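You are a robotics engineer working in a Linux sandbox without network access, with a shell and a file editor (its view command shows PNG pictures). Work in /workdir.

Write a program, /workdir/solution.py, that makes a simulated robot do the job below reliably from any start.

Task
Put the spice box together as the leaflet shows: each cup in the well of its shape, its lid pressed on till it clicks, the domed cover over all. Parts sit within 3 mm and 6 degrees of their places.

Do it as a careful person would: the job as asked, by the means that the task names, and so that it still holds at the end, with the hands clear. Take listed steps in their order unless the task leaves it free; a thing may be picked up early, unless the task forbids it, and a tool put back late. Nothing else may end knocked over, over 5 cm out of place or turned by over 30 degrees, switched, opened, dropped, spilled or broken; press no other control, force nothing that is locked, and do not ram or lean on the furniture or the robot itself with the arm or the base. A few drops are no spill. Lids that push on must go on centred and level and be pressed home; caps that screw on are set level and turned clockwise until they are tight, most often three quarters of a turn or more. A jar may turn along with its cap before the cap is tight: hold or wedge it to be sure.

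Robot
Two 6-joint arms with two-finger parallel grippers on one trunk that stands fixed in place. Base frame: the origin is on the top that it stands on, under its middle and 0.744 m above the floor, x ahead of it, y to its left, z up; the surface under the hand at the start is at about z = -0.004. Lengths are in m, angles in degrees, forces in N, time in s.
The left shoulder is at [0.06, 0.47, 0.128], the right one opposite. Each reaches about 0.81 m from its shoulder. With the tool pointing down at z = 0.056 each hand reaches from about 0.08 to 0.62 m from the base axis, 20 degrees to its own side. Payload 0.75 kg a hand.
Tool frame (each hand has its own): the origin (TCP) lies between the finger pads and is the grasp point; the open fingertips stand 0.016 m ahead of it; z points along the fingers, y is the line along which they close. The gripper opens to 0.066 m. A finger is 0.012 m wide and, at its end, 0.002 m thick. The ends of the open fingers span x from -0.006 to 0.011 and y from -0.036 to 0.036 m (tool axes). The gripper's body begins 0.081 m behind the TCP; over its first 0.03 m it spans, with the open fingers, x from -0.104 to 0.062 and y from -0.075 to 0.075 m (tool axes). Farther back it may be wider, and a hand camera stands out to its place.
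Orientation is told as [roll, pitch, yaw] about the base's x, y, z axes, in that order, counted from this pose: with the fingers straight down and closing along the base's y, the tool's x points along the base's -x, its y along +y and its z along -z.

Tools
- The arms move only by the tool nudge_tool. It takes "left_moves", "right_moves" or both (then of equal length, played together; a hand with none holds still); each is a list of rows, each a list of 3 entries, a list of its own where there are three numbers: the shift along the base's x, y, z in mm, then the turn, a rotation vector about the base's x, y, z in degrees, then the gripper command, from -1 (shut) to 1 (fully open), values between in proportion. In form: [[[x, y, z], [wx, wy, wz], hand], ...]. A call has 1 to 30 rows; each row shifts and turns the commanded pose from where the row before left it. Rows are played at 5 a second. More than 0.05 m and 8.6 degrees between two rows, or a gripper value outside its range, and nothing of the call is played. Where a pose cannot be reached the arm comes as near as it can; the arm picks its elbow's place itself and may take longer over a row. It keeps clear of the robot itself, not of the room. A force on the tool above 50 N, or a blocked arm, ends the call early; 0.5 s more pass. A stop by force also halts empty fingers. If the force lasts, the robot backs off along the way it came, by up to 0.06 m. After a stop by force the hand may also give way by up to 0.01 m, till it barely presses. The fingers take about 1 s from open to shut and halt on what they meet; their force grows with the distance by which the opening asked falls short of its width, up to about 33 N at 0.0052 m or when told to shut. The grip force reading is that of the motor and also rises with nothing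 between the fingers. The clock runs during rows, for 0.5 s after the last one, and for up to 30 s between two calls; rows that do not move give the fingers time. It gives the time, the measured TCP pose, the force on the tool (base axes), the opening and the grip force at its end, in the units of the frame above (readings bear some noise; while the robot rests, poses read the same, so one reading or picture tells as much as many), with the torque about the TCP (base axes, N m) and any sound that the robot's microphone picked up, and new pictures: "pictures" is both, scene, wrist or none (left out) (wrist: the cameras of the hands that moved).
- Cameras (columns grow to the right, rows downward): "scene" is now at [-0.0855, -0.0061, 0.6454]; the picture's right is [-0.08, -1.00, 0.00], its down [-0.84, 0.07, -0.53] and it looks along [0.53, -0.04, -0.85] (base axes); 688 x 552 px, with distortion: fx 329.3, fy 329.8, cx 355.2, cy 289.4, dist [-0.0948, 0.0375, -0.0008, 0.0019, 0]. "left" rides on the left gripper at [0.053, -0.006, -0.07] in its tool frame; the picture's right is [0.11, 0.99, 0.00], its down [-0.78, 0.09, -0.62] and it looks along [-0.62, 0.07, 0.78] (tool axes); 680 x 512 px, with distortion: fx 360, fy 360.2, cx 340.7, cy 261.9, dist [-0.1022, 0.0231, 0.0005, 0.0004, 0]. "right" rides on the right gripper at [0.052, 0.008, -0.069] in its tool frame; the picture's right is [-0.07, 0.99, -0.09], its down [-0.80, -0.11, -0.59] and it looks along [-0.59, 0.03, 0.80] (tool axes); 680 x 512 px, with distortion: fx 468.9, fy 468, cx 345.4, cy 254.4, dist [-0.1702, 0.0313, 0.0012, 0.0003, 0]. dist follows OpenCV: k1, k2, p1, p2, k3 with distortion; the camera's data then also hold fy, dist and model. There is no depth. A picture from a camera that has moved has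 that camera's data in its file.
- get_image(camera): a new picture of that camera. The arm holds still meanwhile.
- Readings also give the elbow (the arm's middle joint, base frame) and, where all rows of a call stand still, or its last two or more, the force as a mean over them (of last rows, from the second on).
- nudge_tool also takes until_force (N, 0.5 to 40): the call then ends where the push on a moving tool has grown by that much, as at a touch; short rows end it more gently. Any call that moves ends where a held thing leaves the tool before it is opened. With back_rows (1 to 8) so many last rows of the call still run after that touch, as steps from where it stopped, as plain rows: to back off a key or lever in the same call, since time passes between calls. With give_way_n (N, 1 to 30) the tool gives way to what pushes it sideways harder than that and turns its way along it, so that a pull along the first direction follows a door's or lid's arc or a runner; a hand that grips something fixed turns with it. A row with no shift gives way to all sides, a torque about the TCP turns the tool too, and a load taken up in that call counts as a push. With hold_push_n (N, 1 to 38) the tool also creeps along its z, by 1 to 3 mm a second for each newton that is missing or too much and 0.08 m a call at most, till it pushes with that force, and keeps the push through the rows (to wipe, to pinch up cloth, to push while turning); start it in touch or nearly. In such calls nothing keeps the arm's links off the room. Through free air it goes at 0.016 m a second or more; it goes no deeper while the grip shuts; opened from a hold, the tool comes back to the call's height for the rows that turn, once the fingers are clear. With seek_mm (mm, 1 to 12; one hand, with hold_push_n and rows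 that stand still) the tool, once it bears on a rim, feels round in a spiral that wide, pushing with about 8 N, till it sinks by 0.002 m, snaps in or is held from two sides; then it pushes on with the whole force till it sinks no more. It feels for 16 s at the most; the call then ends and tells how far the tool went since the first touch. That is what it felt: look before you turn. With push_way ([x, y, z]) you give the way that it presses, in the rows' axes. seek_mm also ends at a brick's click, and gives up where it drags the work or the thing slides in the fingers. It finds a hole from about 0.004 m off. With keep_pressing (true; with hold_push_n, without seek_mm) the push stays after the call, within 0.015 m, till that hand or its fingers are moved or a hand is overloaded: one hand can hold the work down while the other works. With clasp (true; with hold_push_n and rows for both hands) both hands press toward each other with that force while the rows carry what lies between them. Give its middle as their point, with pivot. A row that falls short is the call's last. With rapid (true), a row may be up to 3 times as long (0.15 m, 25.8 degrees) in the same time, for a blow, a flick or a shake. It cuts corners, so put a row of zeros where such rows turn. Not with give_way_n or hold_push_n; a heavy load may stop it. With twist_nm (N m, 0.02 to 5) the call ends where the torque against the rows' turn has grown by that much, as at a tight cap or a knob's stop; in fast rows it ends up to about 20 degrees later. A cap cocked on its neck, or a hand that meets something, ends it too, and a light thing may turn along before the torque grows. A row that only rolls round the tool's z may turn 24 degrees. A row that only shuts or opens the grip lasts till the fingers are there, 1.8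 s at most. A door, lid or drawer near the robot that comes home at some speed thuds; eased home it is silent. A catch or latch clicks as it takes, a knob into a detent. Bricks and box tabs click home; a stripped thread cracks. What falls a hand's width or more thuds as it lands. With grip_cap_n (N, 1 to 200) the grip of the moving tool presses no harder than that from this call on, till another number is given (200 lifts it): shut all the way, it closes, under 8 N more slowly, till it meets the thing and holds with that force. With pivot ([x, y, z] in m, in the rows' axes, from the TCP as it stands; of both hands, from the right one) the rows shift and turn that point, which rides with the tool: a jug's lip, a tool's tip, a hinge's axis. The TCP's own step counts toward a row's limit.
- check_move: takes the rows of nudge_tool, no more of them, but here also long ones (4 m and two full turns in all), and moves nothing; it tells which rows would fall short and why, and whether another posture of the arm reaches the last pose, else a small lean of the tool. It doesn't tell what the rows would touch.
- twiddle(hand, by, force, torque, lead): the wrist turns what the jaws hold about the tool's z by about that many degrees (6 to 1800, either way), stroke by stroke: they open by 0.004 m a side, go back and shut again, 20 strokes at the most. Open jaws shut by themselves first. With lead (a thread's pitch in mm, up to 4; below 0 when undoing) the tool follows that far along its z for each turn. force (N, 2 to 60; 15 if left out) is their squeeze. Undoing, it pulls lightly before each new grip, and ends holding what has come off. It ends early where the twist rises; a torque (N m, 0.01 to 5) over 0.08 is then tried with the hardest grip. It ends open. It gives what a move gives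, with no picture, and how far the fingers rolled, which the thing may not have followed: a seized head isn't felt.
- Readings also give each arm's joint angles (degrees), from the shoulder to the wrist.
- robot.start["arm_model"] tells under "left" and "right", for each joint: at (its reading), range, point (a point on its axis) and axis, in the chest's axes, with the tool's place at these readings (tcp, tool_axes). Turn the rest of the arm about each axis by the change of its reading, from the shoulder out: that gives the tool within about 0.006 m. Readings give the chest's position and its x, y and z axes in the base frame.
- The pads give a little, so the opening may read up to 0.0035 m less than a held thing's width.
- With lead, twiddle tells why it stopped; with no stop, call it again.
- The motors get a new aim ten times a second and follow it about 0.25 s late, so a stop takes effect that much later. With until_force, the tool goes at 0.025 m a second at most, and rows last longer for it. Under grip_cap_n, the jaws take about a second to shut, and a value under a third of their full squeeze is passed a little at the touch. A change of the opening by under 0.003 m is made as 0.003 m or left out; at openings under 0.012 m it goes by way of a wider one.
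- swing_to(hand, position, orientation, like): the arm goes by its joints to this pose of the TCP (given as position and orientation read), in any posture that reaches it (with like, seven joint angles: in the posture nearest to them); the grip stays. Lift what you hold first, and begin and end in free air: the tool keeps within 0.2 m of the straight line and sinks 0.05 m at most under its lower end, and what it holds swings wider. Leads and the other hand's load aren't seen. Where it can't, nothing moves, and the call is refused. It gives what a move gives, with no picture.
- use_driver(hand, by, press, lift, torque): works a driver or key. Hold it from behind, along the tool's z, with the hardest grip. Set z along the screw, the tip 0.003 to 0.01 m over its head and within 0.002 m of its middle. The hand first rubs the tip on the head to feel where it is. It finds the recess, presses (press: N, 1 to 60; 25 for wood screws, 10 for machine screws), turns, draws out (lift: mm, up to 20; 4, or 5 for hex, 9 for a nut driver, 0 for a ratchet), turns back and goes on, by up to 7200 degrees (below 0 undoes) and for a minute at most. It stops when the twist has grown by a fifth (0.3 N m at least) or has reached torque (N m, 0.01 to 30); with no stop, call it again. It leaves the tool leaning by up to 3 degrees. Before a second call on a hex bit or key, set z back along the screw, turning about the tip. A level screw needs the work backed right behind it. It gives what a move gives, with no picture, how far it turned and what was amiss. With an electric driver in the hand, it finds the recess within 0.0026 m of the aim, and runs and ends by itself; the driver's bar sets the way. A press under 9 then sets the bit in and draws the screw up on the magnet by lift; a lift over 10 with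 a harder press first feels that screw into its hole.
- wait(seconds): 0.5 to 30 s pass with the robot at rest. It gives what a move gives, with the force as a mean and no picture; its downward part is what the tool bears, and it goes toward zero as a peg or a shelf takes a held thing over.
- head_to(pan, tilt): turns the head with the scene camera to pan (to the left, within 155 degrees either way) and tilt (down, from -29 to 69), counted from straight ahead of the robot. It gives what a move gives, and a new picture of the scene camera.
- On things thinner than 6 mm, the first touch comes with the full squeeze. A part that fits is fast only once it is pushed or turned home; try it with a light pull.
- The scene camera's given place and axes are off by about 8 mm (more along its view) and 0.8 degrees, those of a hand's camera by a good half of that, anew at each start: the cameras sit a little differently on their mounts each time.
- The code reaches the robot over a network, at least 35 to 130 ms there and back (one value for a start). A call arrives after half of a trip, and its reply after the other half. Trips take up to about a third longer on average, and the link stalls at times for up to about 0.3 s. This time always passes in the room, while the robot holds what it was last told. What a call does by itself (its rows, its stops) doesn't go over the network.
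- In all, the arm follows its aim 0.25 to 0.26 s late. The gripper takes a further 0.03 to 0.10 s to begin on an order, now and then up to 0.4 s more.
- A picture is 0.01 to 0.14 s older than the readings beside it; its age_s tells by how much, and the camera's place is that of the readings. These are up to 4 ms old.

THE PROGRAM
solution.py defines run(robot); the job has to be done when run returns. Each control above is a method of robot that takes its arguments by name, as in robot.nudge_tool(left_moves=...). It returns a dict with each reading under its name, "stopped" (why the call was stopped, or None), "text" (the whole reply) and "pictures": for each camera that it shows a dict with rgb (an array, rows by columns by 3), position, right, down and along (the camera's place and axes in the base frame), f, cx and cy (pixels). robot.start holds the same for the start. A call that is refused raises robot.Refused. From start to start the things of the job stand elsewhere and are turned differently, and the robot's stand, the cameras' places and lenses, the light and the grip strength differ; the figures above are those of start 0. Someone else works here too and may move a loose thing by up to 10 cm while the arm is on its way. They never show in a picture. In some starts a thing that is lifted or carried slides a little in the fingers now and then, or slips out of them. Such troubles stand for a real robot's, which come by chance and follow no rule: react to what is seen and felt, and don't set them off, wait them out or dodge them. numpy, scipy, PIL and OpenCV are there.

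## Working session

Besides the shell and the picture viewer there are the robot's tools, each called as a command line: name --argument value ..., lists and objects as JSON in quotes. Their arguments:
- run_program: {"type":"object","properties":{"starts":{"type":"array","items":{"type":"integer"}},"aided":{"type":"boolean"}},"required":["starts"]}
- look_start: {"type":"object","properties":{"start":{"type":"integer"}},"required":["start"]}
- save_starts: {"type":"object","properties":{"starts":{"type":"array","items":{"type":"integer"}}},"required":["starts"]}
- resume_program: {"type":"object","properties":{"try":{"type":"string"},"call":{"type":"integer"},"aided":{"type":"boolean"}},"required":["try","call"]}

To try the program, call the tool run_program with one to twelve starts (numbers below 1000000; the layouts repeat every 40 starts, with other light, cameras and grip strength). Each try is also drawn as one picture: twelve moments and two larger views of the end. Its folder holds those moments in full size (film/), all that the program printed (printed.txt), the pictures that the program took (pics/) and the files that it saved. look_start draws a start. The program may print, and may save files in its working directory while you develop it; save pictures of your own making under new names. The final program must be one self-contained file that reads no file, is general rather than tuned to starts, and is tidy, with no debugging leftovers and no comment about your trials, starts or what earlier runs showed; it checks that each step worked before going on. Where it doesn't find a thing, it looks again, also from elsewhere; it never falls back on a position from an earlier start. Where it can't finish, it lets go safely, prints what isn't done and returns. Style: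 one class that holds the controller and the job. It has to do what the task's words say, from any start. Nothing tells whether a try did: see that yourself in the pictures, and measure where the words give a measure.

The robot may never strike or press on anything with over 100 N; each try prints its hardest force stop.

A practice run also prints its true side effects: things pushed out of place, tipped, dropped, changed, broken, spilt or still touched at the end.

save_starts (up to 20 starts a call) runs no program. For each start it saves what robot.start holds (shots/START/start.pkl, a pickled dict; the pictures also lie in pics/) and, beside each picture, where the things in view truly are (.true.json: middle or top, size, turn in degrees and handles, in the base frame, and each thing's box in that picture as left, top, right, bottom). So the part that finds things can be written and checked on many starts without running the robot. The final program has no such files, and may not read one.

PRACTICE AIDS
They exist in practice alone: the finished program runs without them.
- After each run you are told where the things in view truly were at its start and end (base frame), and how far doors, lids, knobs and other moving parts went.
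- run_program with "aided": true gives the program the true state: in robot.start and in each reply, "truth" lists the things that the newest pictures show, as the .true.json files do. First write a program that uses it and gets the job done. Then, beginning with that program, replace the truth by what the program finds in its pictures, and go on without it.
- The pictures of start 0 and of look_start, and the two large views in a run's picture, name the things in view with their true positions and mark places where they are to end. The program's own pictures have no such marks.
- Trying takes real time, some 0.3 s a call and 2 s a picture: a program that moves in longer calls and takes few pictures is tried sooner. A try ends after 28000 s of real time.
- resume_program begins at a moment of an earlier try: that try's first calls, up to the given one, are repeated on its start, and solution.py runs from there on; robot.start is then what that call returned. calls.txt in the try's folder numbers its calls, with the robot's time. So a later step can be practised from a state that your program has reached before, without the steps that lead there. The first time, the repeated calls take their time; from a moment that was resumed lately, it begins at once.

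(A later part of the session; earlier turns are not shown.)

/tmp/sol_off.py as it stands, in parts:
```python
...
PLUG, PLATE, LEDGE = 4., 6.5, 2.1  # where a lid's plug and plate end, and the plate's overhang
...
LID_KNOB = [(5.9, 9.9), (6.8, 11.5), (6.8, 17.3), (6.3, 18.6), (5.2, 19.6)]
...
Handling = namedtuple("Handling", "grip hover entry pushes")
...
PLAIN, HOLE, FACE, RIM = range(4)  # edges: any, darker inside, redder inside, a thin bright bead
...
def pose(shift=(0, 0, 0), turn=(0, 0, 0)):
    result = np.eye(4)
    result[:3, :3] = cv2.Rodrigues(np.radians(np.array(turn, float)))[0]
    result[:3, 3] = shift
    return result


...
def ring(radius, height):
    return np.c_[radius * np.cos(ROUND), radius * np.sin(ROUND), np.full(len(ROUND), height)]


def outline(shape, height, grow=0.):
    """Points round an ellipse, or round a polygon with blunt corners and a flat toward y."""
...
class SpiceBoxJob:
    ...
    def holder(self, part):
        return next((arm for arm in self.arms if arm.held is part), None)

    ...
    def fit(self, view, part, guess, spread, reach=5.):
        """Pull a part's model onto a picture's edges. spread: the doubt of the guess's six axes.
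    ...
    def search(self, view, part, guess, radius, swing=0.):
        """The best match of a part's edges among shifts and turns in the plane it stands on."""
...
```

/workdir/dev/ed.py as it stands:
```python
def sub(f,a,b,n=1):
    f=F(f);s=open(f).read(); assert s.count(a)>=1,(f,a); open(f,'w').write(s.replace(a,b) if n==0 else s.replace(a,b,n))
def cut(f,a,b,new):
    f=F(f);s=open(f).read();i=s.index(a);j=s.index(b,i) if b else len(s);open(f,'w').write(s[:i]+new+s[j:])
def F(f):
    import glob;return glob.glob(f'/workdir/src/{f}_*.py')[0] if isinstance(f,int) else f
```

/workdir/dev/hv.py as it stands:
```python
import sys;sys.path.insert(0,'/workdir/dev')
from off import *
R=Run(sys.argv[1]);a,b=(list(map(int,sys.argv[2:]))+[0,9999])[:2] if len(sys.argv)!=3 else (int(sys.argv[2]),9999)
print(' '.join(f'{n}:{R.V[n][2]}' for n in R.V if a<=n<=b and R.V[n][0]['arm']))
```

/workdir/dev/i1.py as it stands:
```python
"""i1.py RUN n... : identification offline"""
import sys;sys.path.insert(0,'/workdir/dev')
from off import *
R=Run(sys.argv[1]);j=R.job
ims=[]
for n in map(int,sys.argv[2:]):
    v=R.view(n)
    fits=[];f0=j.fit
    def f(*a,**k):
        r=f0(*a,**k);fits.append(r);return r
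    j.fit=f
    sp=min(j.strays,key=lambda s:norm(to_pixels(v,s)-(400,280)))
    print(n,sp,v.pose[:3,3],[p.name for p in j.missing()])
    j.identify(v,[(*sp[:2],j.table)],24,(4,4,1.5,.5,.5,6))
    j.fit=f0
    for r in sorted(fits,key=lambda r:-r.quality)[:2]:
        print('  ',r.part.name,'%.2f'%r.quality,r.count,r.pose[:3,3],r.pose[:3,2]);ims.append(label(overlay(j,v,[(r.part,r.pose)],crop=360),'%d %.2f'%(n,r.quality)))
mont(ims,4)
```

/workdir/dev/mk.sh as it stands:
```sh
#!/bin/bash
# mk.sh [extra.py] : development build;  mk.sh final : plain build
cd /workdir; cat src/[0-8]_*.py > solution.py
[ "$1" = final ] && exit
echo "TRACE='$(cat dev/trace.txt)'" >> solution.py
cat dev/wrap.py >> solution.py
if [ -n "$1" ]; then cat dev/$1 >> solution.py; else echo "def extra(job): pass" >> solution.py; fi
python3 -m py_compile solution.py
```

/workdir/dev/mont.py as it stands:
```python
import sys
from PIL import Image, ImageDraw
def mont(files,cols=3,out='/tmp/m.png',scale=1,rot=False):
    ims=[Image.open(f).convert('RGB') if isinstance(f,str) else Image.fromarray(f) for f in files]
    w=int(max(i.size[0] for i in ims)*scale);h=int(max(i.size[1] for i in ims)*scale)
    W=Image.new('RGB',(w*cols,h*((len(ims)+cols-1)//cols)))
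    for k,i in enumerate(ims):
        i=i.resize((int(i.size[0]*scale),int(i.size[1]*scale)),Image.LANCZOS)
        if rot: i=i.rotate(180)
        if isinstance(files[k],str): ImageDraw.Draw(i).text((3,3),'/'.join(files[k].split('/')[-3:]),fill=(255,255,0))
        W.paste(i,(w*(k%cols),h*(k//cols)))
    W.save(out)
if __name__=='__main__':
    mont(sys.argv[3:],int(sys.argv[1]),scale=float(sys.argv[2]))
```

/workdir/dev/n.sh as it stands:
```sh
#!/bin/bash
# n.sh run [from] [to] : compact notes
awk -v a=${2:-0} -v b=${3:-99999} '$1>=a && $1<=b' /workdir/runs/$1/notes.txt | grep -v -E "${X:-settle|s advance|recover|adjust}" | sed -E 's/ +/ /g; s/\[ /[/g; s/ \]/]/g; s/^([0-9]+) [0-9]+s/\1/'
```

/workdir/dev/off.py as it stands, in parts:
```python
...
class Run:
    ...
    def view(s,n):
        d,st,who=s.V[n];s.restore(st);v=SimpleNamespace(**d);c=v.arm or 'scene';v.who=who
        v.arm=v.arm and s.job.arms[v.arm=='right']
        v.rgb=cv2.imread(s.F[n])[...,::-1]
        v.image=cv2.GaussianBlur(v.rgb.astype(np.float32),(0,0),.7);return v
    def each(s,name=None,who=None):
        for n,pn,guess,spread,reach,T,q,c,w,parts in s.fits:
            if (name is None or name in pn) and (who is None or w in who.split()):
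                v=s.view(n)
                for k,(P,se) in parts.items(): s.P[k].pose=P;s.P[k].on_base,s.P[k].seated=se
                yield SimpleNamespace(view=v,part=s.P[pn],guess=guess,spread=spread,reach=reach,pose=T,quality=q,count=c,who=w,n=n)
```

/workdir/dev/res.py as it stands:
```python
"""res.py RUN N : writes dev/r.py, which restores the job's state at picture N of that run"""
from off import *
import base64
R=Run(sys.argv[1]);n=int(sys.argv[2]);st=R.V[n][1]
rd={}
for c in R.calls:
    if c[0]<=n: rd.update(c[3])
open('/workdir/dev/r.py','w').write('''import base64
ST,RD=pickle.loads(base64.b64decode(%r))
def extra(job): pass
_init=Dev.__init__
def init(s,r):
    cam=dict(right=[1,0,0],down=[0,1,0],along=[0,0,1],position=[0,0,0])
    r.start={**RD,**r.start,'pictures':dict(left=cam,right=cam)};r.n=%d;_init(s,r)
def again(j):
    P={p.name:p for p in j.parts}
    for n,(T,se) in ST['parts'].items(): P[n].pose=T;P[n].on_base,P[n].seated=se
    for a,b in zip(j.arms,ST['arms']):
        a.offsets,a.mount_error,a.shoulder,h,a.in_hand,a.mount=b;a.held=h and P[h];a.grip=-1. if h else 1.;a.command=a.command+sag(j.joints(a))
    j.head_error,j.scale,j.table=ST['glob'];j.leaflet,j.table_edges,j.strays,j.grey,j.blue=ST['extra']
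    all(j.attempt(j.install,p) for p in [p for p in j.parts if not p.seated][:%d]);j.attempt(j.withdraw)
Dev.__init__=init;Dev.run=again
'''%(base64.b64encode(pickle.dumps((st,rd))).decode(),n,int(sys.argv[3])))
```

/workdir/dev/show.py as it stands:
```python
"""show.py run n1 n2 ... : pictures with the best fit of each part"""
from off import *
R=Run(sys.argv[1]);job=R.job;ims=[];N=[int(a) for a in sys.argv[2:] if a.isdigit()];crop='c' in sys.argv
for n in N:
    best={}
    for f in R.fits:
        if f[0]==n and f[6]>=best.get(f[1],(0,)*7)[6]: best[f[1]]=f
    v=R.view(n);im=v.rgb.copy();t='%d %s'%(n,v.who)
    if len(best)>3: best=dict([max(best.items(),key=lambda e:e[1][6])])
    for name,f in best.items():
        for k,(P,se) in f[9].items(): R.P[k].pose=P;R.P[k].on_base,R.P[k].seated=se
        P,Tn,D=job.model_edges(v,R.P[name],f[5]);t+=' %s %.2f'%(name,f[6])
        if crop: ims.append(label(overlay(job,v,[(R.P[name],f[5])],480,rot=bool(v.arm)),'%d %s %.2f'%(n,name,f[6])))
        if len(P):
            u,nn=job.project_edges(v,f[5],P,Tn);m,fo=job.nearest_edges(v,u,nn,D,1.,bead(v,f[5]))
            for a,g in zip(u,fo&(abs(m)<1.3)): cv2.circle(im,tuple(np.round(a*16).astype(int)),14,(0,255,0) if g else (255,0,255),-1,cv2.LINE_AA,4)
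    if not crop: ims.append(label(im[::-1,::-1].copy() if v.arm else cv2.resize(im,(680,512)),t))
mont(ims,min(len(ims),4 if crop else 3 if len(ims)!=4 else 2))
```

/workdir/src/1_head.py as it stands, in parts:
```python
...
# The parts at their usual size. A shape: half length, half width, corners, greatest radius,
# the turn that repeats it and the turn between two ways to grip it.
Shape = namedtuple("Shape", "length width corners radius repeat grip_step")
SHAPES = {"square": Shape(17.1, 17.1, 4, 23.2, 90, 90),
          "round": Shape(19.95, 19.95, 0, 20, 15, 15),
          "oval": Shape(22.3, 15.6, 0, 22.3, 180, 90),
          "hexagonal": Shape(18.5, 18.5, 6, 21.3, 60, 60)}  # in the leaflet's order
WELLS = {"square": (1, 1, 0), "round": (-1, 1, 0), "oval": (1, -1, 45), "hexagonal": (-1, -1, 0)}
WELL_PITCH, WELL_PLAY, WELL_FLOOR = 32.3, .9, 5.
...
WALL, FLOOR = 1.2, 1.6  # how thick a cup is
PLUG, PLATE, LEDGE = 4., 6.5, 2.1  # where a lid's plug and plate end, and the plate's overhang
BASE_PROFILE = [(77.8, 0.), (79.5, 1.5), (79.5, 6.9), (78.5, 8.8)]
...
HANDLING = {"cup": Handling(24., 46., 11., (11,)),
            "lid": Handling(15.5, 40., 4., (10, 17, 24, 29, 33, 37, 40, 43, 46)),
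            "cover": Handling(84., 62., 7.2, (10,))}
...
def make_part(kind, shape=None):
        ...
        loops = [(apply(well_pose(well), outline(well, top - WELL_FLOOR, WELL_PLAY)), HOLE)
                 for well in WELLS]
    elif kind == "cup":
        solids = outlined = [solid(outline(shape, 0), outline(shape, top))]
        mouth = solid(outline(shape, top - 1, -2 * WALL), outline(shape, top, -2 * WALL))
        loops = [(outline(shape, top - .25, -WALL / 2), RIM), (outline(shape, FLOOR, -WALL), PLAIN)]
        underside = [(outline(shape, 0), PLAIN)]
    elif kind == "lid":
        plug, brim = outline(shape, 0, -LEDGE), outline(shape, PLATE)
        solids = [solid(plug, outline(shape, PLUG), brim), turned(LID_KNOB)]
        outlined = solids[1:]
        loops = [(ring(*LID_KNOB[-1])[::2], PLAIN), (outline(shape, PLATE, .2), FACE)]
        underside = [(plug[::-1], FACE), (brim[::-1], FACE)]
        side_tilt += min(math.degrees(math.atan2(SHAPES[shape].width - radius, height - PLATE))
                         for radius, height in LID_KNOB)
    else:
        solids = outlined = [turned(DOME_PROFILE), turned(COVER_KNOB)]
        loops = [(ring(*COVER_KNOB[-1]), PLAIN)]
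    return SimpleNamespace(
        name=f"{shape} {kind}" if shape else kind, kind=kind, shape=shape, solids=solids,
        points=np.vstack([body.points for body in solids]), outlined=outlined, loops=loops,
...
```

View /tmp/m.png

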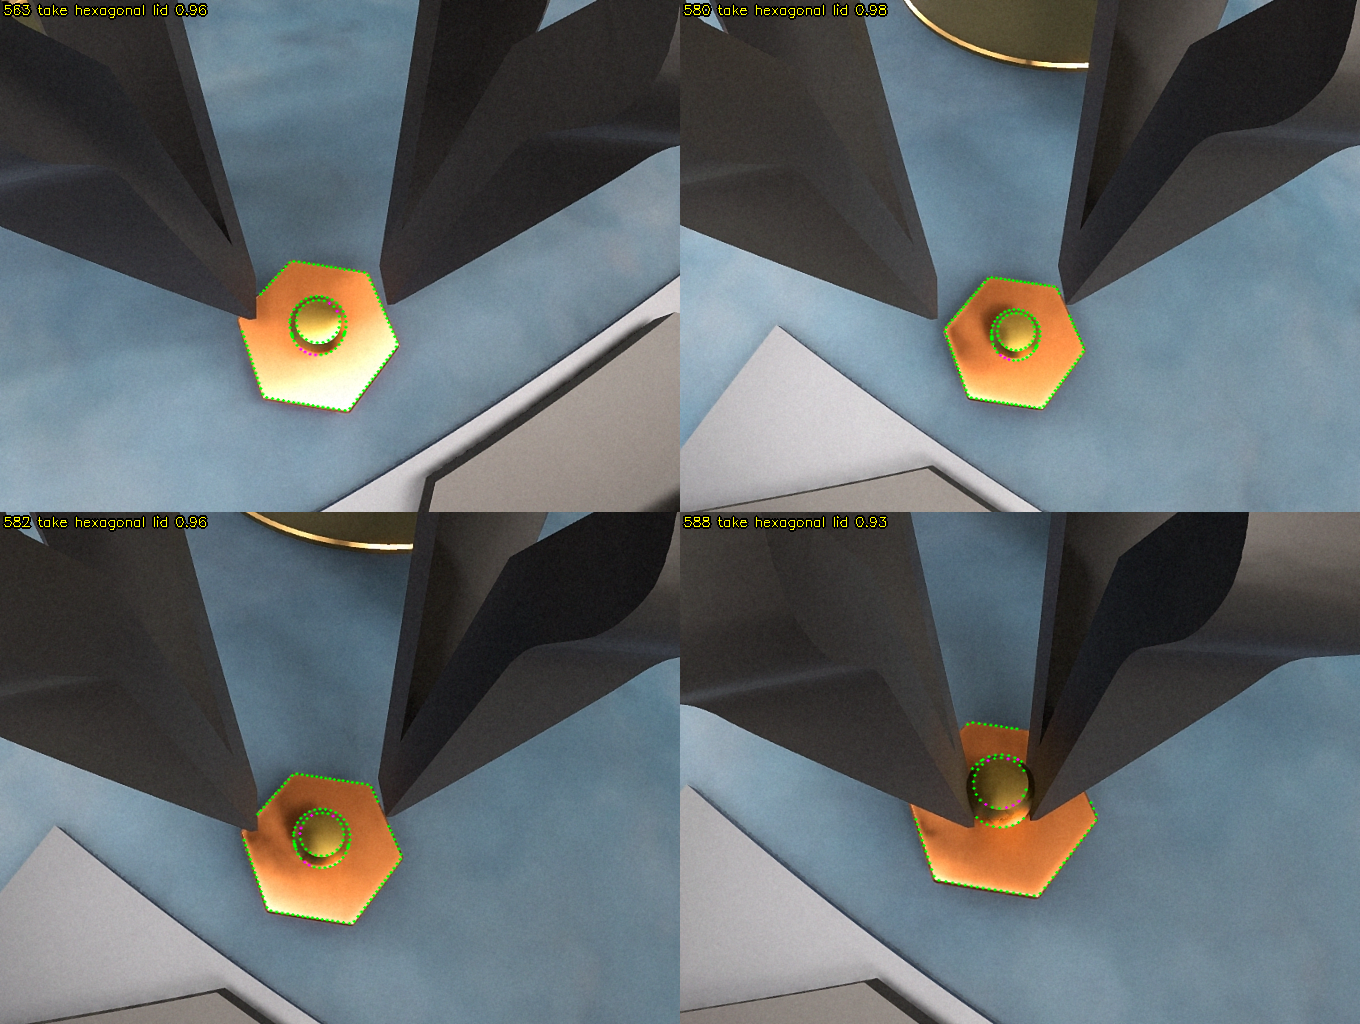

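```bash
cd /workdir/dev; cat calls.py | head -20; cat > z1.py <<'E'
import glob,re,pickle,collections,numpy as np,subprocess
np.set_printoptions(suppress=True,linewidth=200,precision=1)
D=collections.defaultdict(list)
for d in sorted(glob.glob('/workdir/runs/03[134]_*')):
    run=d.split('/')[-1]
    notes=subprocess.run(['./n.sh',run],capture_output=True,text=True,env={'X':'zzzz','PATH':'/usr/bin:/bin:/usr/local/bin'}).stdout.splitlines()
    C={int(l.split()[0]):l for l in subprocess.run(['python3','calls.py',run,'0','2000'],capture_output=True,text=True).stdout.splitlines()}
    last=None
    for l in notes:
        m=re.match(r'(\d+) track (\w+ (?:lid|cup)|cover) .* z(\S+)',l)
        if m: last=(m[2],float(m[3]))
        m=re.match(r'(\d+) held .*pinch \[\S+ \S+ (\S+)\]',l)
        if m and last:
            n=int(m[1])
            try: f=[float(re.search(r'F \[\S+ \S+ (\S+)\]',C[k])[1]) for k in (n-2,n-1)]
            except Exception: last=None;continue
            D[last[0]].append((last[1],float(m[2]),*f));last=None
for k,v in sorted(D.items()):
    v=np.array(v);print(k,len(v),'z',np.percentile(v[:,0],[5,50,95]),'pinch',np.percentile(v[:,1],[5,50,95]),'F',np.percentile(v[:,2],[5,50,80,95,100]),np.percentile(v[:,3],[50,80,95,100]),np.corrcoef(v[:,0],v[:,2])[0,1].round(2))
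E
python3 z1.py
```

```text
from off import *
R=Run(sys.argv[1]);t0=0
for n,name,k,o in R.calls:
    if int(sys.argv[2])<=n<=int(sys.argv[3]) and name=='nudge_tool':
        s='left' if 'left_moves' in k else 'right';rows=k[s+'_moves']
        print(n,s[0],len(rows),'sum',np.sum([r[0] for r in rows],0).round(1),'pos',np.array(o[s+'_position'])*1000,o[s+'_orientation'],'F',o[s+'_contact_force'],'w%.1f'%(o[s+'_grip_width']*1000),o['stopped'] or '')
    elif int(sys.argv[2])<=n<=int(sys.argv[3]) and n in R.V:
        T=R.V[n][1]['truth'];print(n,name,{a:((np.array(t['centre'])*1000).round(1),t['yaw']) for a,t in T.items() if t['n']==n and any(w in a for w in sys.argv[4:])})
cover 40 z [-0.3  1.4  2.4] pinch [ 7.6  9.2 11.7] F [-5.7 -0.7  3.4  4.5  4.8] [0.3 3.  4.5 5.5] 0.04
hexagonal cup 36 z [-0.2  0.8  2.2] pinch [ 7.   9.2 11.1] F [-5.2 -1.8  3.2  4.2  5.6] [0.5 4.2 6.1 7.4] -0.08
hexagonal lid 36 z [-3.2 -1.7  0.2] pinch [ 7.5  8.6 10.5] F [-1.3  4.8 11.2 28.  31.7] [ 5.3  9.9 26.4 30.2] -0.41
oval cup 39 z [-0.2  0.9  2.3] pinch [ 6.4  9.  11.1] F [-4.7 -2.1  3.3  4.2  4.3] [0.3 3.8 5.1 6.5] -0.16
oval lid 38 z [-1.9  0.2  1.6] pinch [ 7.3  9.1 10.8] F [-5.3 -0.   3.9  8.5 13.1] [ 0.7  3.9  7.4 10.1] -0.21
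round cup 37 z [-0.9  0.4  2. ] pinch [ 7.5  8.6 11.5] F [-6.2 -2.2  3.6  4.4  4.8] [0.9 3.8 4.8 7.8] -0.17
round lid 38 z [-2.3 -0.4  1.1] pinch [ 7.5  8.8 11.3] F [-6.  -0.7  4.8  8.3 11.4] [ 0.6  5.1  9.6 10. ] 0.04
square cup 40 z [-0.5  0.6  1.6] pinch [ 6.9  9.1 10.8] F [-5.1 -2.5  3.9  4.3  5. ] [0.6 4.  6.1 6.9] -0.08
square lid 37 z [-1.8 -0.1  1.6] pinch [ 7.2  8.5 10.5] F [-6.3  1.9  5.4  8.  14.2] [ 1.4  6.3  8.7 11.7] -0.15
```

```bash
cd /workdir/dev; cat > z2.py <<'E'
import sys;sys.path.insert(0,'/workdir/dev')
from off import *
import collections
from multiprocessing import Pool
def one(run):
    R=Run(run);j=R.job;out=[];seen=set()
    for f in R.each(' '):
        if f.view.who not in('take','check_seated','look_over') or f.n in seen or j.holder(f.part) or f.quality<.8: continue
        if f.view.who!='take' and f.part.kind!='lid': continue
        seen.add(f.n);p=f.part;r=[]
        ref=j.table if f.view.who=='take' else j.base.pose[2,3]+(5+34.05-4)*j.scale
        for g in ((-.3,-.1,.1,.3) if p.kind=='lid' else (0,)):
            if p.kind=='lid': p.loops[1]=(outline(p.shape,PLATE,g),FACE)
            k=j.fit(f.view,p,f.pose,(3,3,5,.2,.2,3),3.);r+=[k.pose[2,3]-ref,k.quality]
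        out.append((p.name+' '+f.view.who[:4],r))
    return out
D=collections.defaultdict(list)
for o in Pool(6).map(one,[d.split('/')[-1] for d in glob.glob('/workdir/runs/03[34]_*')]):
    for k,r in o: D[k].append(r)
for k,v in sorted(D.items()): print(k,len(v),np.median(v,0)[::2],np.mean(v,0)[1::2])
E
OMP_NUM_THREADS=1 python3 z2.py
```

```text
hexagonal cup take 48 [0.82] [0.95]
hexagonal lid look 21 [ 0.6  -0.43 -1.45 -2.63] [0.87 0.88 0.89 0.89]
hexagonal lid take 50 [ 1.11  0.01 -1.04 -2.16] [0.92 0.94 0.94 0.94]
oval cup take 50 [0.82] [0.89]
oval lid look 24 [ 3.01  1.8   0.57 -0.51] [0.86 0.89 0.9  0.91]
oval lid take 54 [ 2.97  1.87  0.78 -0.27] [0.89 0.92 0.94 0.94]
round cup take 43 [0.53] [0.89]
round lid look 24 [ 2.7   1.57  0.54 -0.48] [0.88 0.9  0.91 0.91]
round lid take 50 [ 2.02  0.92 -0.18 -1.14] [0.9  0.93 0.94 0.95]
square cup take 51 [0.77] [0.92]
square lid look 24 [ 3.02  1.73  0.57 -0.59] [0.86 0.89 0.9  0.9 ]
square lid take 48 [ 3.16  1.94  0.81 -0.34] [0.88 0.92 0.94 0.95]
```

```bash
cd /workdir/dev; cat > /tmp/e.py <<'E'
import sys;sys.path.insert(0,'/workdir/dev')
from ed import *
sub(1,"""# the turn that repeats it and the turn between two ways to grip it.
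Shape = namedtuple("Shape", "length width corners radius repeat grip_step")
SHAPES = {"square": Shape(17.1, 17.1, 4, 23.2, 90, 90),
          "round": Shape(19.95, 19.95, 0, 20, 15, 15),
          "oval": Shape(22.3, 15.6, 0, 22.3, 180, 90),
          "hexagonal": Shape(18.5, 18.5, 6, 21.3, 60, 60)}  # in the leaflet's order
""","""# the turn that repeats it, the turn between two ways to grip it, and how much wider its lid is.
Shape = namedtuple("Shape", "length width corners radius repeat grip_step brim")
SHAPES = {"square": Shape(17.1, 17.1, 4, 23.2, 90, 90, .1),
          "round": Shape(19.95, 19.95, 0, 20, 15, 15, 0.),
          "oval": Shape(22.3, 15.6, 0, 22.3, 180, 90, .1),
          "hexagonal": Shape(18.5, 18.5, 6, 21.3, 60, 60, -.2)}  # in the leaflet's order
""")
sub(1,"""        plug, brim = outline(shape, 0, -LEDGE), outline(shape, PLATE)
""","""        plug, brim = outline(shape, 0, -LEDGE), outline(shape, PLATE, SHAPES[shape].brim)
""")
sub(1,"""(outline(shape, PLATE, .2), FACE)]""","""(brim, FACE)]""")
sub(1,"Handling(15.5, 40.","Handling(15.2, 40.")
E
python3 /tmp/e.py; python3 i1.py 036_start181 388 394 400 | grep '^ '; python3 i1.py 035_start162 592 632| grep '^ '; cat lay.py; python3 res.py 026_start22 109 4; cat r.py lay.py > r2.py; ./mk.sh r2.py
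```

```text
_install=Dev.install
def install(j,part):
    if part.kind=='cup' and not getattr(part,'laid',0):
        part.laid=1
        j.find(part);opts=[]
        for arm in j.arms:
            for lean in(-30,30):
                g=tool_at((0,0,22),0,lean);e=j.efforts(arm,part,part.pose,[g],True)[0]
                for k,t in enumerate(TURNS):
                    if t%max(SHAPES[part.shape].grip_step,45 if part.shape=='round' else 0) or e[k]==math.inf: continue
                    tip=spin(t)@pose(turn=(0,np.sign(lean)*68,0))@spin(-t);tip=pose((0,0,-apply(tip,part.solids[0].points*j.scale)[:,2].min()))@tip
                    gg=spin(t)@g;p=j.efforts(arm,part,part.pose,[tip@gg],False)[0];p=p+np.random.RandomState(k).rand(24)*3
                    opts.append((e[k]+p.min(),arm,gg,part.pose@spin(TURNS[p.argmin()])@tip))
        e,arm,g,goal=min(opts,key=lambda o:o[0],default=(math.inf,0,0,0));j.note('LAY',part.name,e)
        if e<30:
            j.take(arm,part,g);j.travel(arm,raised(goal,30)@inv(arm.in_hand));j.bring_over(arm,goal,4,3,3);j.let_go(arm);part.pose=None;j.lift_hands()
    _install(j,part)
Dev.install=installTraceback (most recent call last):
  File "/workdir/dev/i1.py", line 4, in <module>
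    R=Run(sys.argv[1]);j=R.job
  File "/workdir/dev/off.py", line 73, in __init__
    s.job=SpiceBoxJob(Fake(pickle.load(open('/workdir/shots/0/start.pkl','rb'))));s.P={p.name:p for p in s.job.parts}
          ~~~~~~~~~~~^^^^^^^^^^^^^^^^^^^^^^^^^^^^^^^^^^^^^^^^^^^^^^^^^^^^^^^^^^^^
  File "/tmp/sol_off.py", line 328, in __init__
    self.base, self.cover = make_part("base"), make_part("cover")
                            ~~~~~~~~~^^^^^^^^
  File "/tmp/sol_off.py", line 234, in make_part
    loops = [(apply(well_pose(well), outline(well, top - WELL_FLOOR, WELL_PLAY)), HOLE)
                                     ~~~~~~~^^^^^^^^^^^^^^^^^^^^^^^^^^^^^^^^^^^
  File "/tmp/sol_off.py", line 200, in outline
    length, width, corners, radius, _, _ = SHAPES[shape]
    ^^^^^^^^^^^^^^^^^^^^^^^^^^^^^^^^^^^^
ValueError: too many values to unpack (expected 6)
Traceback (most recent call last):
  File "/workdir/dev/i1.py", line 4, in <module>
    R=Run(sys.argv[1]);j=R.job
  File "/workdir/dev/off.py", line 73, in __init__
    s.job=SpiceBoxJob(Fake(pickle.load(open('/workdir/shots/0/start.pkl','rb'))));s.P={p.name:p for p in s.job.parts}
          ~~~~~~~~~~~^^^^^^^^^^^^^^^^^^^^^^^^^^^^^^^^^^^^^^^^^^^^^^^^^^^^^^^^^^^^
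  File "/tmp/sol_off.py", line 328, in __init__
    self.base, self.cover = make_part("base"), make_part("cover")
                            ~~~~~~~~~^^^^^^^^
  File "/tmp/sol_off.py", line 234, in make_part
    loops = [(apply(well_pose(well), outline(well, top - WELL_FLOOR, WELL_PLAY)), HOLE)
                                     ~~~~~~~^^^^^^^^^^^^^^^^^^^^^^^^^^^^^^^^^^^
  File "/tmp/sol_off.py", line 200, in outline
    length, width, corners, radius, _, _ = SHAPES[shape]
    ^^^^^^^^^^^^^^^^^^^^^^^^^^^^^^^^^^^^
ValueError: too many values to unpack (expected 6)
Traceback (most recent call last):
  File "/workdir/dev/res.py", line 4, in <module>
    R=Run(sys.argv[1]);n=int(sys.argv[2]);st=R.V[n][1]
  File "/workdir/dev/off.py", line 73, in __init__
    s.job=SpiceBoxJob(Fake(pickle.load(open('/workdir/shots/0/start.pkl','rb'))));s.P={p.name:p for p in s.job.parts}
          ~~~~~~~~~~~^^^^^^^^^^^^^^^^^^^^^^^^^^^^^^^^^^^^^^^^^^^^^^^^^^^^^^^^^^^^
  File "/tmp/sol_off.py", line 328, in __init__
    self.base, self.cover = make_part("base"), make_part("cover")
                            ~~~~~~~~~^^^^^^^^
  File "/tmp/sol_off.py", line 234, in make_part
    loops = [(apply(well_pose(well), outline(well, top - WELL_FLOOR, WELL_PLAY)), HOLE)
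                                     ~~~~~~~^^^^^^^^^^^^^^^^^^^^^^^^^^^^^^^^^^^
  File "/tmp/sol_off.py", line 200, in outline
    length, width, corners, radius, _, _ = SHAPES[shape]
    ^^^^^^^^^^^^^^^^^^^^^^^^^^^^^^^^^^^^
ValueError: too many values to unpack (expected 6)
```

resume_program --try "026_start22" --call 109

```text
start 22: the program crashed; ended at 172 s after 0 calls; force stops 0; side effects: none; picture: runs/039_start22/film.png
truly, at the start (base frame, m): spice box base middle [0.333, -0.015, 0.005], turned -111.0 degrees; round spice cup middle [0.316, 0.333, 0.014], turned 72.0 degrees; square spice cup middle [0.349, 0.415, 0.014], turned -97.0 degrees; hexagonal spice cup middle [0.248, 0.26, 0.014], turned -146.0 degrees; oval spice cup middle [0.351, 0.182, 0.014], turned 177.0 degrees; domed cover middle [0.318, -0.34, 0.047], turned 170.0 degrees; round copper lid middle [0.041, -0.105, 0.007], turned -50.0 degrees; square copper lid middle [0.443, -0.133, 0.007], turned 178.0 degrees; hexagonal copper lid middle [0.491, 0.165, 0.007], turned -121.0 degrees; oval copper lid middle [0.236, -0.134, 0.007], turned -127.0 degrees; leaflet middle [0.639, 0.024, 0.138], turned -96.0 degrees
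truly, at the end (base frame, m): spice box base middle [0.333, -0.015, 0.005], turned -111.0 degrees; round spice cup middle [0.316, 0.333, 0.014], turned 72.0 degrees; square spice cup middle [0.349, 0.415, 0.014], turned -97.0 degrees; hexagonal spice cup middle [0.248, 0.26, 0.014], turned -146.0 degrees; oval spice cup middle [0.351, 0.182, 0.014], turned 177.0 degrees; domed cover middle [0.313, -0.259, 0.047], turned 168.0 degrees; round copper lid middle [0.041, -0.105, 0.007], turned -50.0 degrees; square copper lid middle [0.443, -0.133, 0.007], turned 178.0 degrees; hexagonal copper lid middle [0.491, 0.165, 0.007], turned -121.0 degrees; oval copper lid middle [0.236, -0.134, 0.007], turned -127.0 degrees
Traceback (most recent call last):
  File "solution.py", line 1609, in run
    r=Proxy(robot);job=Dev(r);t0=time.time()
                       ~~~^^^
  File "solution.py", line 1620, in init
    r.start={**RD,**r.start,'pictures':dict(left=cam,right=cam)};r.n=382;_init(s,r)
                                                                         ~~~~~^^^^^
  File "solution.py", line 1562, in __init__
    def __init__(s,r): super().__init__(r);s.views=[];s.fits=[];s.note=r.note
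                       ~~~~~~~~~~~~~~~~^^^
  File "solution.py", line 328, in __init__
    self.base, self.cover = make_part("base"), make_part("cover")
                            ~~~~~~~~~^^^^^^^^
  File "solution.py", line 234, in make_part
    loops = [(apply(well_pose(well), outline(well, top - WELL_FLOOR, WELL_PLAY)), HOLE)
                                     ~~~~~~~^^^^^^^^^^^^^^^^^^^^^^^^^^^^^^^^^^^
  File "solution.py", line 200, in outline
    length, width, corners, radius, _, _ = SHAPES[shape]
    ^^^^^^^^^^^^^^^^^^^^^^^^^^^^^^^^^^^^
ValueError: too many values to unpack (expected 6)
```

```bash
cd /workdir/dev; sed -i 's/length, width, corners, radius, _, _ = SHAPES\[shape\]/length, width, corners, radius = SHAPES[shape][:4]/' ../src/1_head.py; python3 i1.py 036_start181 388 394 400 | grep '^ '; python3 i1.py 035_start162 592 632| grep '^ '; python3 res.py 026_start22 109 4; cat r.py lay.py > r2.py; ./mk.sh r2.py
```

```text
   square lid 0.92 177 [ 276.69 -208.54   13.03] [-0.57  0.52 -0.63]
   square lid 0.42 60 [ 261.04 -201.2    15.4 ] [-0.03  0.01 -1.  ]
   square lid 0.98 150 [ 274.95 -209.89   12.72] [-0.57  0.52 -0.63]
   square lid 0.35 57 [ 264.84 -193.23   -5.47] [0. 0. 1.]
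   square lid 0.95 137 [ 275.01 -207.69   13.98] [-0.58  0.52 -0.62]
   square lid 0.41 59 [ 274.91 -204.47   16.26] [-0.02  0.   -1.  ]
   hexagonal lid 0.88 127 [391.34 209.85  10.18] [ 0.02 -0.   -1.  ]
   hexagonal lid 0.59 93 [404.18 209.71  -8.59] [-0.01  0.    1.  ]
   hexagonal lid 0.65 62 [238.75  48.84  13.96] [ 0.69  0.05 -0.72]
   hexagonal lid 0.39 56 [242.16  48.68  14.59] [ 0.17 -0.01 -0.98]
```

```bash
cd /workdir/dev; cat > /tmp/e.py <<'E'
import sys;sys.path.insert(0,'/workdir/dev')
from ed import *
sub(1,"""outline(shape, 0, -LEDGE), outline(shape, PLATE, SHAPES[shape].brim)
""","""outline(shape, 0, -LEDGE), outline(shape, PLATE, .15)
""")
sub(1,"""        loops = [(ring(*LID_KNOB[-1])[::2], PLAIN), (brim, FACE)]""","""        loops = [(ring(*LID_KNOB[-1])[::2], PLAIN),
                 (outline(shape, PLATE, SHAPES[shape].lid_face), FACE)]""")
sub(1,"grip_step brim","grip_step lid_face")
sub(1,"and how much wider its lid is.","and what its lid's face adds.")
sub(1,"4., 6.5, 2.1 ","4., 6.5, 2.3 ")
E
python3 /tmp/e.py; python3 i1.py 036_start181 388 394 400 | grep '^ '; python3 i1.py 035_start162 592 632| grep '^ '; ./mk.sh r2.py
```

```text
   square lid 0.92 177 [ 276.61 -208.54   13.1 ] [-0.57  0.52 -0.63]
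   square lid 0.42 61 [ 260.93 -201.29   15.46] [-0.02  0.01 -1.  ]
   square lid 0.98 150 [ 274.95 -209.88   12.72] [-0.57  0.52 -0.63]
   square lid 0.35 57 [ 264.84 -193.23   -5.47] [0. 0. 1.]
   square lid 0.96 138 [ 274.94 -208.05   14.4 ] [-0.57  0.52 -0.63]
   square lid 0.41 59 [ 274.85 -204.87   16.76] [-0.    0.02 -1.  ]
   hexagonal lid 0.84 121 [390.81 209.92  10.69] [ 0.03  0.   -1.  ]
   hexagonal lid 0.59 93 [404.18 209.71  -8.59] [-0.01  0.    1.  ]
   hexagonal lid 0.72 115 [241.81  47.19  12.13] [ 0.72  0.11 -0.69]
   hexagonal lid 0.38 55 [242.4   49.11  14.83] [ 0.16 -0.02 -0.99]
```

resume_program --try "026_start22" --call 109

```text
start 22: the program ran to its end; ended at 1675 s after 1168 calls; force stops 0; side effects: none; picture: runs/040_start22/film.png
truly, at the start (base frame, m): spice box base middle [0.333, -0.015, 0.005], turned -111.0 degrees; round spice cup middle [0.316, 0.333, 0.014], turned 72.0 degrees; square spice cup middle [0.349, 0.415, 0.014], turned -97.0 degrees; hexagonal spice cup middle [0.248, 0.26, 0.014], turned -146.0 degrees; oval spice cup middle [0.351, 0.182, 0.014], turned 177.0 degrees; domed cover middle [0.318, -0.34, 0.047], turned 170.0 degrees; round copper lid middle [0.041, -0.105, 0.007], turned -50.0 degrees; square copper lid middle [0.443, -0.133, 0.007], turned 178.0 degrees; hexagonal copper lid middle [0.491, 0.165, 0.007], turned -121.0 degrees; oval copper lid middle [0.236, -0.134, 0.007], turned -127.0 degrees; leaflet middle [0.639, 0.024, 0.138], turned -96.0 degrees
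truly, at the end (base frame, m): spice box base middle [0.333, -0.015, 0.005], turned -111.0 degrees; round spice cup middle [0.376, 0.004, 0.02], turned 42.0 degrees; square spice cup middle [0.352, -0.058, 0.019], turned 158.0 degrees; hexagonal spice cup middle [0.315, 0.028, 0.019], turned 129.0 degrees; oval spice cup middle [0.291, -0.033, 0.02], turned -66.0 degrees; domed cover middle [0.313, -0.259, 0.047], turned 168.0 degrees; round copper lid middle [0.041, -0.105, 0.007], turned -50.0 degrees; square copper lid middle [0.443, -0.133, 0.007], turned 178.0 degrees; hexagonal copper lid middle [0.491, 0.165, 0.007], turned -121.0 degrees; oval copper lid middle [0.236, -0.134, 0.007], turned -127.0 degrees
Trouble: the hexagonal cup is not quite home
Trouble: the hexagonal cup has not stayed in its place
Trouble: the hexagonal cup is not to be found
Trouble: the hexagonal cup is not to be found
Trouble: the hexagonal cup is not to be found
Trouble: the hexagonal cup is not to be found
Trouble: the hexagonal cup is not to be found
Trouble: the hexagonal cup is not to be found
```

```bash
cd /workdir/dev; X='track base|sits|settle|press|held' ./n.sh 040_start22 | cut -c1-140 | head -90
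```

```text
137 LAY square cup 0.7069324623550085
141 track square cup q0.96/144 [-0.6 -0.2 0.2] [0. -0. -0.5] z0.2
145 track square cup q0.90/131 [-0.1 -0.4 -0.2] [0. -0. -0.] z0.0
160 advance square cup
177 PLAN square cup left e2.8 lean56 RELAY [345.5 414.8] [390. 375.] 2.3s
181 track square cup q0.86/129 [0.6 0.4 -0.9] [0.4 -0.7 0.] z16.0
183 track square cup q0.91/136 [-0. -0.2 -0.5] [0.2 -0.9 0.1] z15.5
187 set_down left [390. 375. -1.8][0. 0. 30.]
198 track square cup q0.99/110 [1. -3.1 1.3] [0.1 0.1 -0.7] z1.3
198 advance square cup
203 PLAN square cup left e2.5 lean-12 final [391. 371.9] [348.7 -57.1] 0.8s
207 track square cup q0.79/143 [-0. -0.6 -1.3] [0. -0.1 0.1] z-0.0
209 track square cup q0.81/146 [-0. 0. -0.2] [0. -0. -0.1] z-0.3
228 seat put_in q0.89 [0.1 7.9 0.3]
232 advance square cup
240 PLAN square cup right e1.0 lean-0 final [348.2 -56.8] [348.3 -56.8] 4.7s
243 seat look_over q0.89 [0.3 7.5 0.3]
263 seat look_over q0.86 [0.3 0.3 0.9]
263 seat check_seated q0.86 [0.3 0.3 0.9]
264 LAY round cup 0.5614935691562993
270 track round cup q0.97/150 [-0.4 -0.8 0.3] [0. -0. 0.] z-0.0
272 track round cup q0.96/146 [-0. -0. 0.1] [0. 0. -0.] z0.1
286 advance round cup
303 PLAN round cup left e2.6 lean50 RELAY [322.3 339.5] [115. -75.] 2.2s
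307 track round cup q0.95/148 [-0.3 1. -0.9] [0.3 -0.4 -0.] z19.4
309 track round cup q0.93/143 [0.3 0.1 -0.4] [-0.2 -1.2 0.2] z18.9
314 set_down left [115. -75. -1.8][0. 0. -30.]
328 track round cup q1.00/126 [-0.2 -1. 0.3] [0. -0. -0.] z0.3
328 advance round cup
333 PLAN round cup left e0.9 lean-0 final [114.8 -76.] [372.4 4.4] 0.8s
337 track round cup q0.78/134 [0.7 0.9 -0.6] [0. -0.1 0.] z-0.3
339 track round cup q0.79/135 [-0.2 -0.3 -0.2] [0.1 -0.3 0.] z-0.4
358 seat put_in q0.89 [0.5 7.9 0.3]
362 advance round cup
367 PLAN round cup left e0.3 lean-0 final [372.4 3.6] [372. 3.9] 0.8s
370 seat look_over q0.95 [0.4 7.6 0.]
391 seat look_over q0.95 [0.3 0.4 1.5]
391 seat check_seated q0.95 [0.3 0.4 1.5]
392 LAY oval cup 0.6530347613582341
396 track oval cup q0.97/146 [-0.4 -0.5 -0.1] [0. -0. -0.3] z0.4
398 track oval cup q0.99/150 [0.1 -0.4 -0.] [-0. -0. -0.2] z0.4
414 advance oval cup
431 PLAN oval cup left e3.2 lean56 RELAY [355.7 186.7] [365. 150.] 2.1s
435 track oval cup q0.71/80 [1.9 -0.7 0.7] [-1.3 1.9 0.6] z16.5
437 track oval cup q0.92/139 [-2.6 1.4 -2.1] [0.7 -2.1 -0.5] z14.4
441 set_down left [365. 150. -1.8][0. 0. 105.]
453 track oval cup q1.00/123 [3.5 -0. 0.8] [-0. -0. 0.3] z0.8
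453 advance oval cup
458 PLAN oval cup left e0.7 lean-0 final [368.5 150.] [287.5 -33.7] 0.8s
462 track oval cup q0.87/145 [-0.8 -0.4 -0.4] [0.1 -0.1 -0.9] z0.5
464 track oval cup q0.88/146 [0. -0. -0.4] [0.2 0. -0.2] z0.0
484 seat put_in q0.88 [0.5 6.2 0.2]
488 advance oval cup
493 PLAN oval cup left e0.1 lean-0 final [287.5 -33.8] [287.2 -34.2] 0.8s
496 seat look_over q0.89 [0.6 6.5 0.5]
518 seat look_over q0.90 [0.3 -0.2 2.]
518 seat check_seated q0.90 [0.3 -0.2 2.]
519 LAY hexagonal cup 0.7871851228197433
523 track hexagonal cup q1.00/146 [0.3 0.6 -0.3] [-0.1 -0. 0.3] z-0.1
525 track hexagonal cup q1.00/146 [0.2 0.4 0.1] [-0. -0. -0.2] z-0.0
541 advance hexagonal cup
558 PLAN hexagonal cup left e2.7 lean56 RELAY [215.5 220.1] [215. 225.] 2.2s
562 track hexagonal cup q0.76/120 [-0.9 0.7 -0.1] [-0.6 -0.7 -0.] z17.7
564 track hexagonal cup q0.92/110 [0.5 0.4 0.1] [-0.5 -0.2 0.] z17.8
571 set_down left [215. 225. -1.8][0. 0. 75.]
582 track hexagonal cup q1.00/125 [4.5 -0.7 0.3] [-0. 0. 0.3] z0.3
582 advance hexagonal cup
587 PLAN hexagonal cup left e0.5 lean-0 final [219.5 224.3] [310.3 27.9] 0.7s
591 track hexagonal cup q0.85/144 [-0.3 0.7 0.1] [0. -0. 0.3] z0.5
593 track hexagonal cup q0.83/141 [0.2 0.1 -0.5] [0. -0.1 -0.1] z-0.0
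610 seat put_in q0.27 [1.3 6.7 0.6]
614 advance hexagonal cup
619 PLAN hexagonal cup left e0.3 lean-0 final [312.6 28.7] [311.3 29.] 0.9s
622 seat look_over q0.33 [1.9 9.7 2.9]
642 seat look_over q0.12 [2.3 3.3 4.6]
642 seat check_seated q0.12 [2.3 3.3 4.6]
642 !! advance the hexagonal cup is not quite home
642 recover
644 advance hexagonal cup
649 PLAN hexagonal cup left e0.3 lean-0 final [313. 27.2] [310.8 28.1] 0.9s
652 seat look_over q0.11 [2.1 2.6 3.9]
652 !! advance the hexagonal cup has not stayed in its place
652 recover
654 advance hexagonal cup
662 look_around hexagonal cup
757 !! advance the hexagonal cup is not to be found
757 recover
757 advance hexagonal cup
765 look_around hexagonal cup
860 !! advance the hexagonal cup is not to be found
```

```bash
cd /workdir/dev; X='zzz' ./n.sh 040_start22 587 665 | cut -c1-140; python3 show.py 040_start22 593 610 622 642 652 $(python3 hv.py 040_start22 594 609 | sed 's/:[a-z_]*//g') c
```

```text
587 PLAN hexagonal cup left e0.5 lean-0 final [219.5 224.3] [310.3 27.9] 0.7s
591 track hexagonal cup q0.85/144 [-0.3 0.7 0.1] [0. -0. 0.3] z0.5
592 settle 1 [-0.1 0.4 -1.4] [0.3 0.3 -0.3]
593 track hexagonal cup q0.83/141 [0.2 0.1 -0.5] [0. -0.1 -0.1] z-0.0
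595 settle 2 [0.4 -0.4 1.] [-0.3 -0. 0.1]
597 held 3 q0.83/116 [0.3 -0.7 -0.6] [-0.3 -0.1 0.2] pinch [4.8 0. 11.1] w37.5
601 held 3 q0.79/115 [0.3 0.2 0.7] [0.3 -0.9 -0.] pinch [4.8 0.1 10.4] w37.5
601 track base q0.89/162 [0.9 1.1 -0.] [-0. 0. 0.1] z0.4
602 settle 1 [-0.8 -0. -2.] [0.3 0.2 0.]
603 held 66 q0.73/103 [-0. -0. -0.5] [0.1 -0.1 0.] pinch [4.9 0.1 10.9] w37.5
603 track base q0.78/134 [0.1 -0. -0.3] [-0. 0. -0.1] z0.2
604 settle 1 [-1. -0.3 0.2] [0.2 0. 0.]
606 settle 2 [-0.4 0.5 0.4] [0.2 0.1 0.2]
607 press 6.0 0 [0.6 -0. 6.8] F [-1.5 -0.3 6.1]
608 press 11 [0.7 -0.1 6.5] F [2.3 -3.2 16.5]
610 held 66 q0.65/84 [0.6 -0.2 0.1] [0. -0.4 0.1] pinch [4.6 -0.3 10.8] w37.5
610 seat put_in q0.27 [1.3 6.7 0.6]
614 advance hexagonal cup
619 PLAN hexagonal cup left e0.3 lean-0 final [312.6 28.7] [311.3 29.] 0.9s
621 press_cup left hexagonal cup
622 track base q0.92/393 [-0.3 -0.8 0.1] [0.1 0. -0.] z0.3
622 seat look_over q0.33 [1.9 9.7 2.9]
622 seat press_cup q0.33 [1.9 9.7 2.9]
624 settle 1 [-0.1 0.9 -1.4] [0.5 0.2 -0.]
626 press 8 [0.1 -0.1 13.8] F [7.3 -11.2 5.9]
627 press 12 [0.1 -0.1 13.2] F [-0.8 4. 14.9]
628 press 14 [-0.3 -0.1 11.5] F [-2.2 6.1 14.3]
629 press 16 [-0.4 -0.2 11.4] F [2.7 -2.9 19.]
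630 press 20 [-0.2 -0.3 11.3] F [3.6 -4.8 23.5]
631 press 24 [-0.2 -0.5 10.1] F [3.1 -5.9 26.6]
632 press 26 [-0.6 -0.1 8.8] F [-0.6 1.2 23.3]
633 press 28 [-0.6 0. 6.5] F [-4.8 9.4 23.8]
634 press 30 [-0.3 -0.2 6.3] F [1.7 -3.4 29.9]
635 press 34 [-0.2 -0.3 6.1] F [2. -2.4 34.]
636 press 38 [-0.2 -0.4 6.1] F [4.4 -6.5 39.4]
642 track base q0.92/409 [-0.2 -0.1 0.1] [0.1 0. 0.] z0.4
642 seat look_over q0.12 [2.3 3.3 4.6]
642 seat check_seated q0.12 [2.3 3.3 4.6]
642 !! advance the hexagonal cup is not quite home
642 recover
644 advance hexagonal cup
649 PLAN hexagonal cup left e0.3 lean-0 final [313. 27.2] [310.8 28.1] 0.9s
651 press_cup left hexagonal cup
652 track base q0.88/369 [0.3 0.3 0.1] [0.2 0.1 -0.] z0.5
652 seat look_over q0.11 [2.1 2.6 3.9]
652 !! press_cup the hexagonal cup has not stayed in its place
652 !! advance the hexagonal cup has not stayed in its place
652 recover
654 advance hexagonal cup
662 look_around hexagonal cup
```

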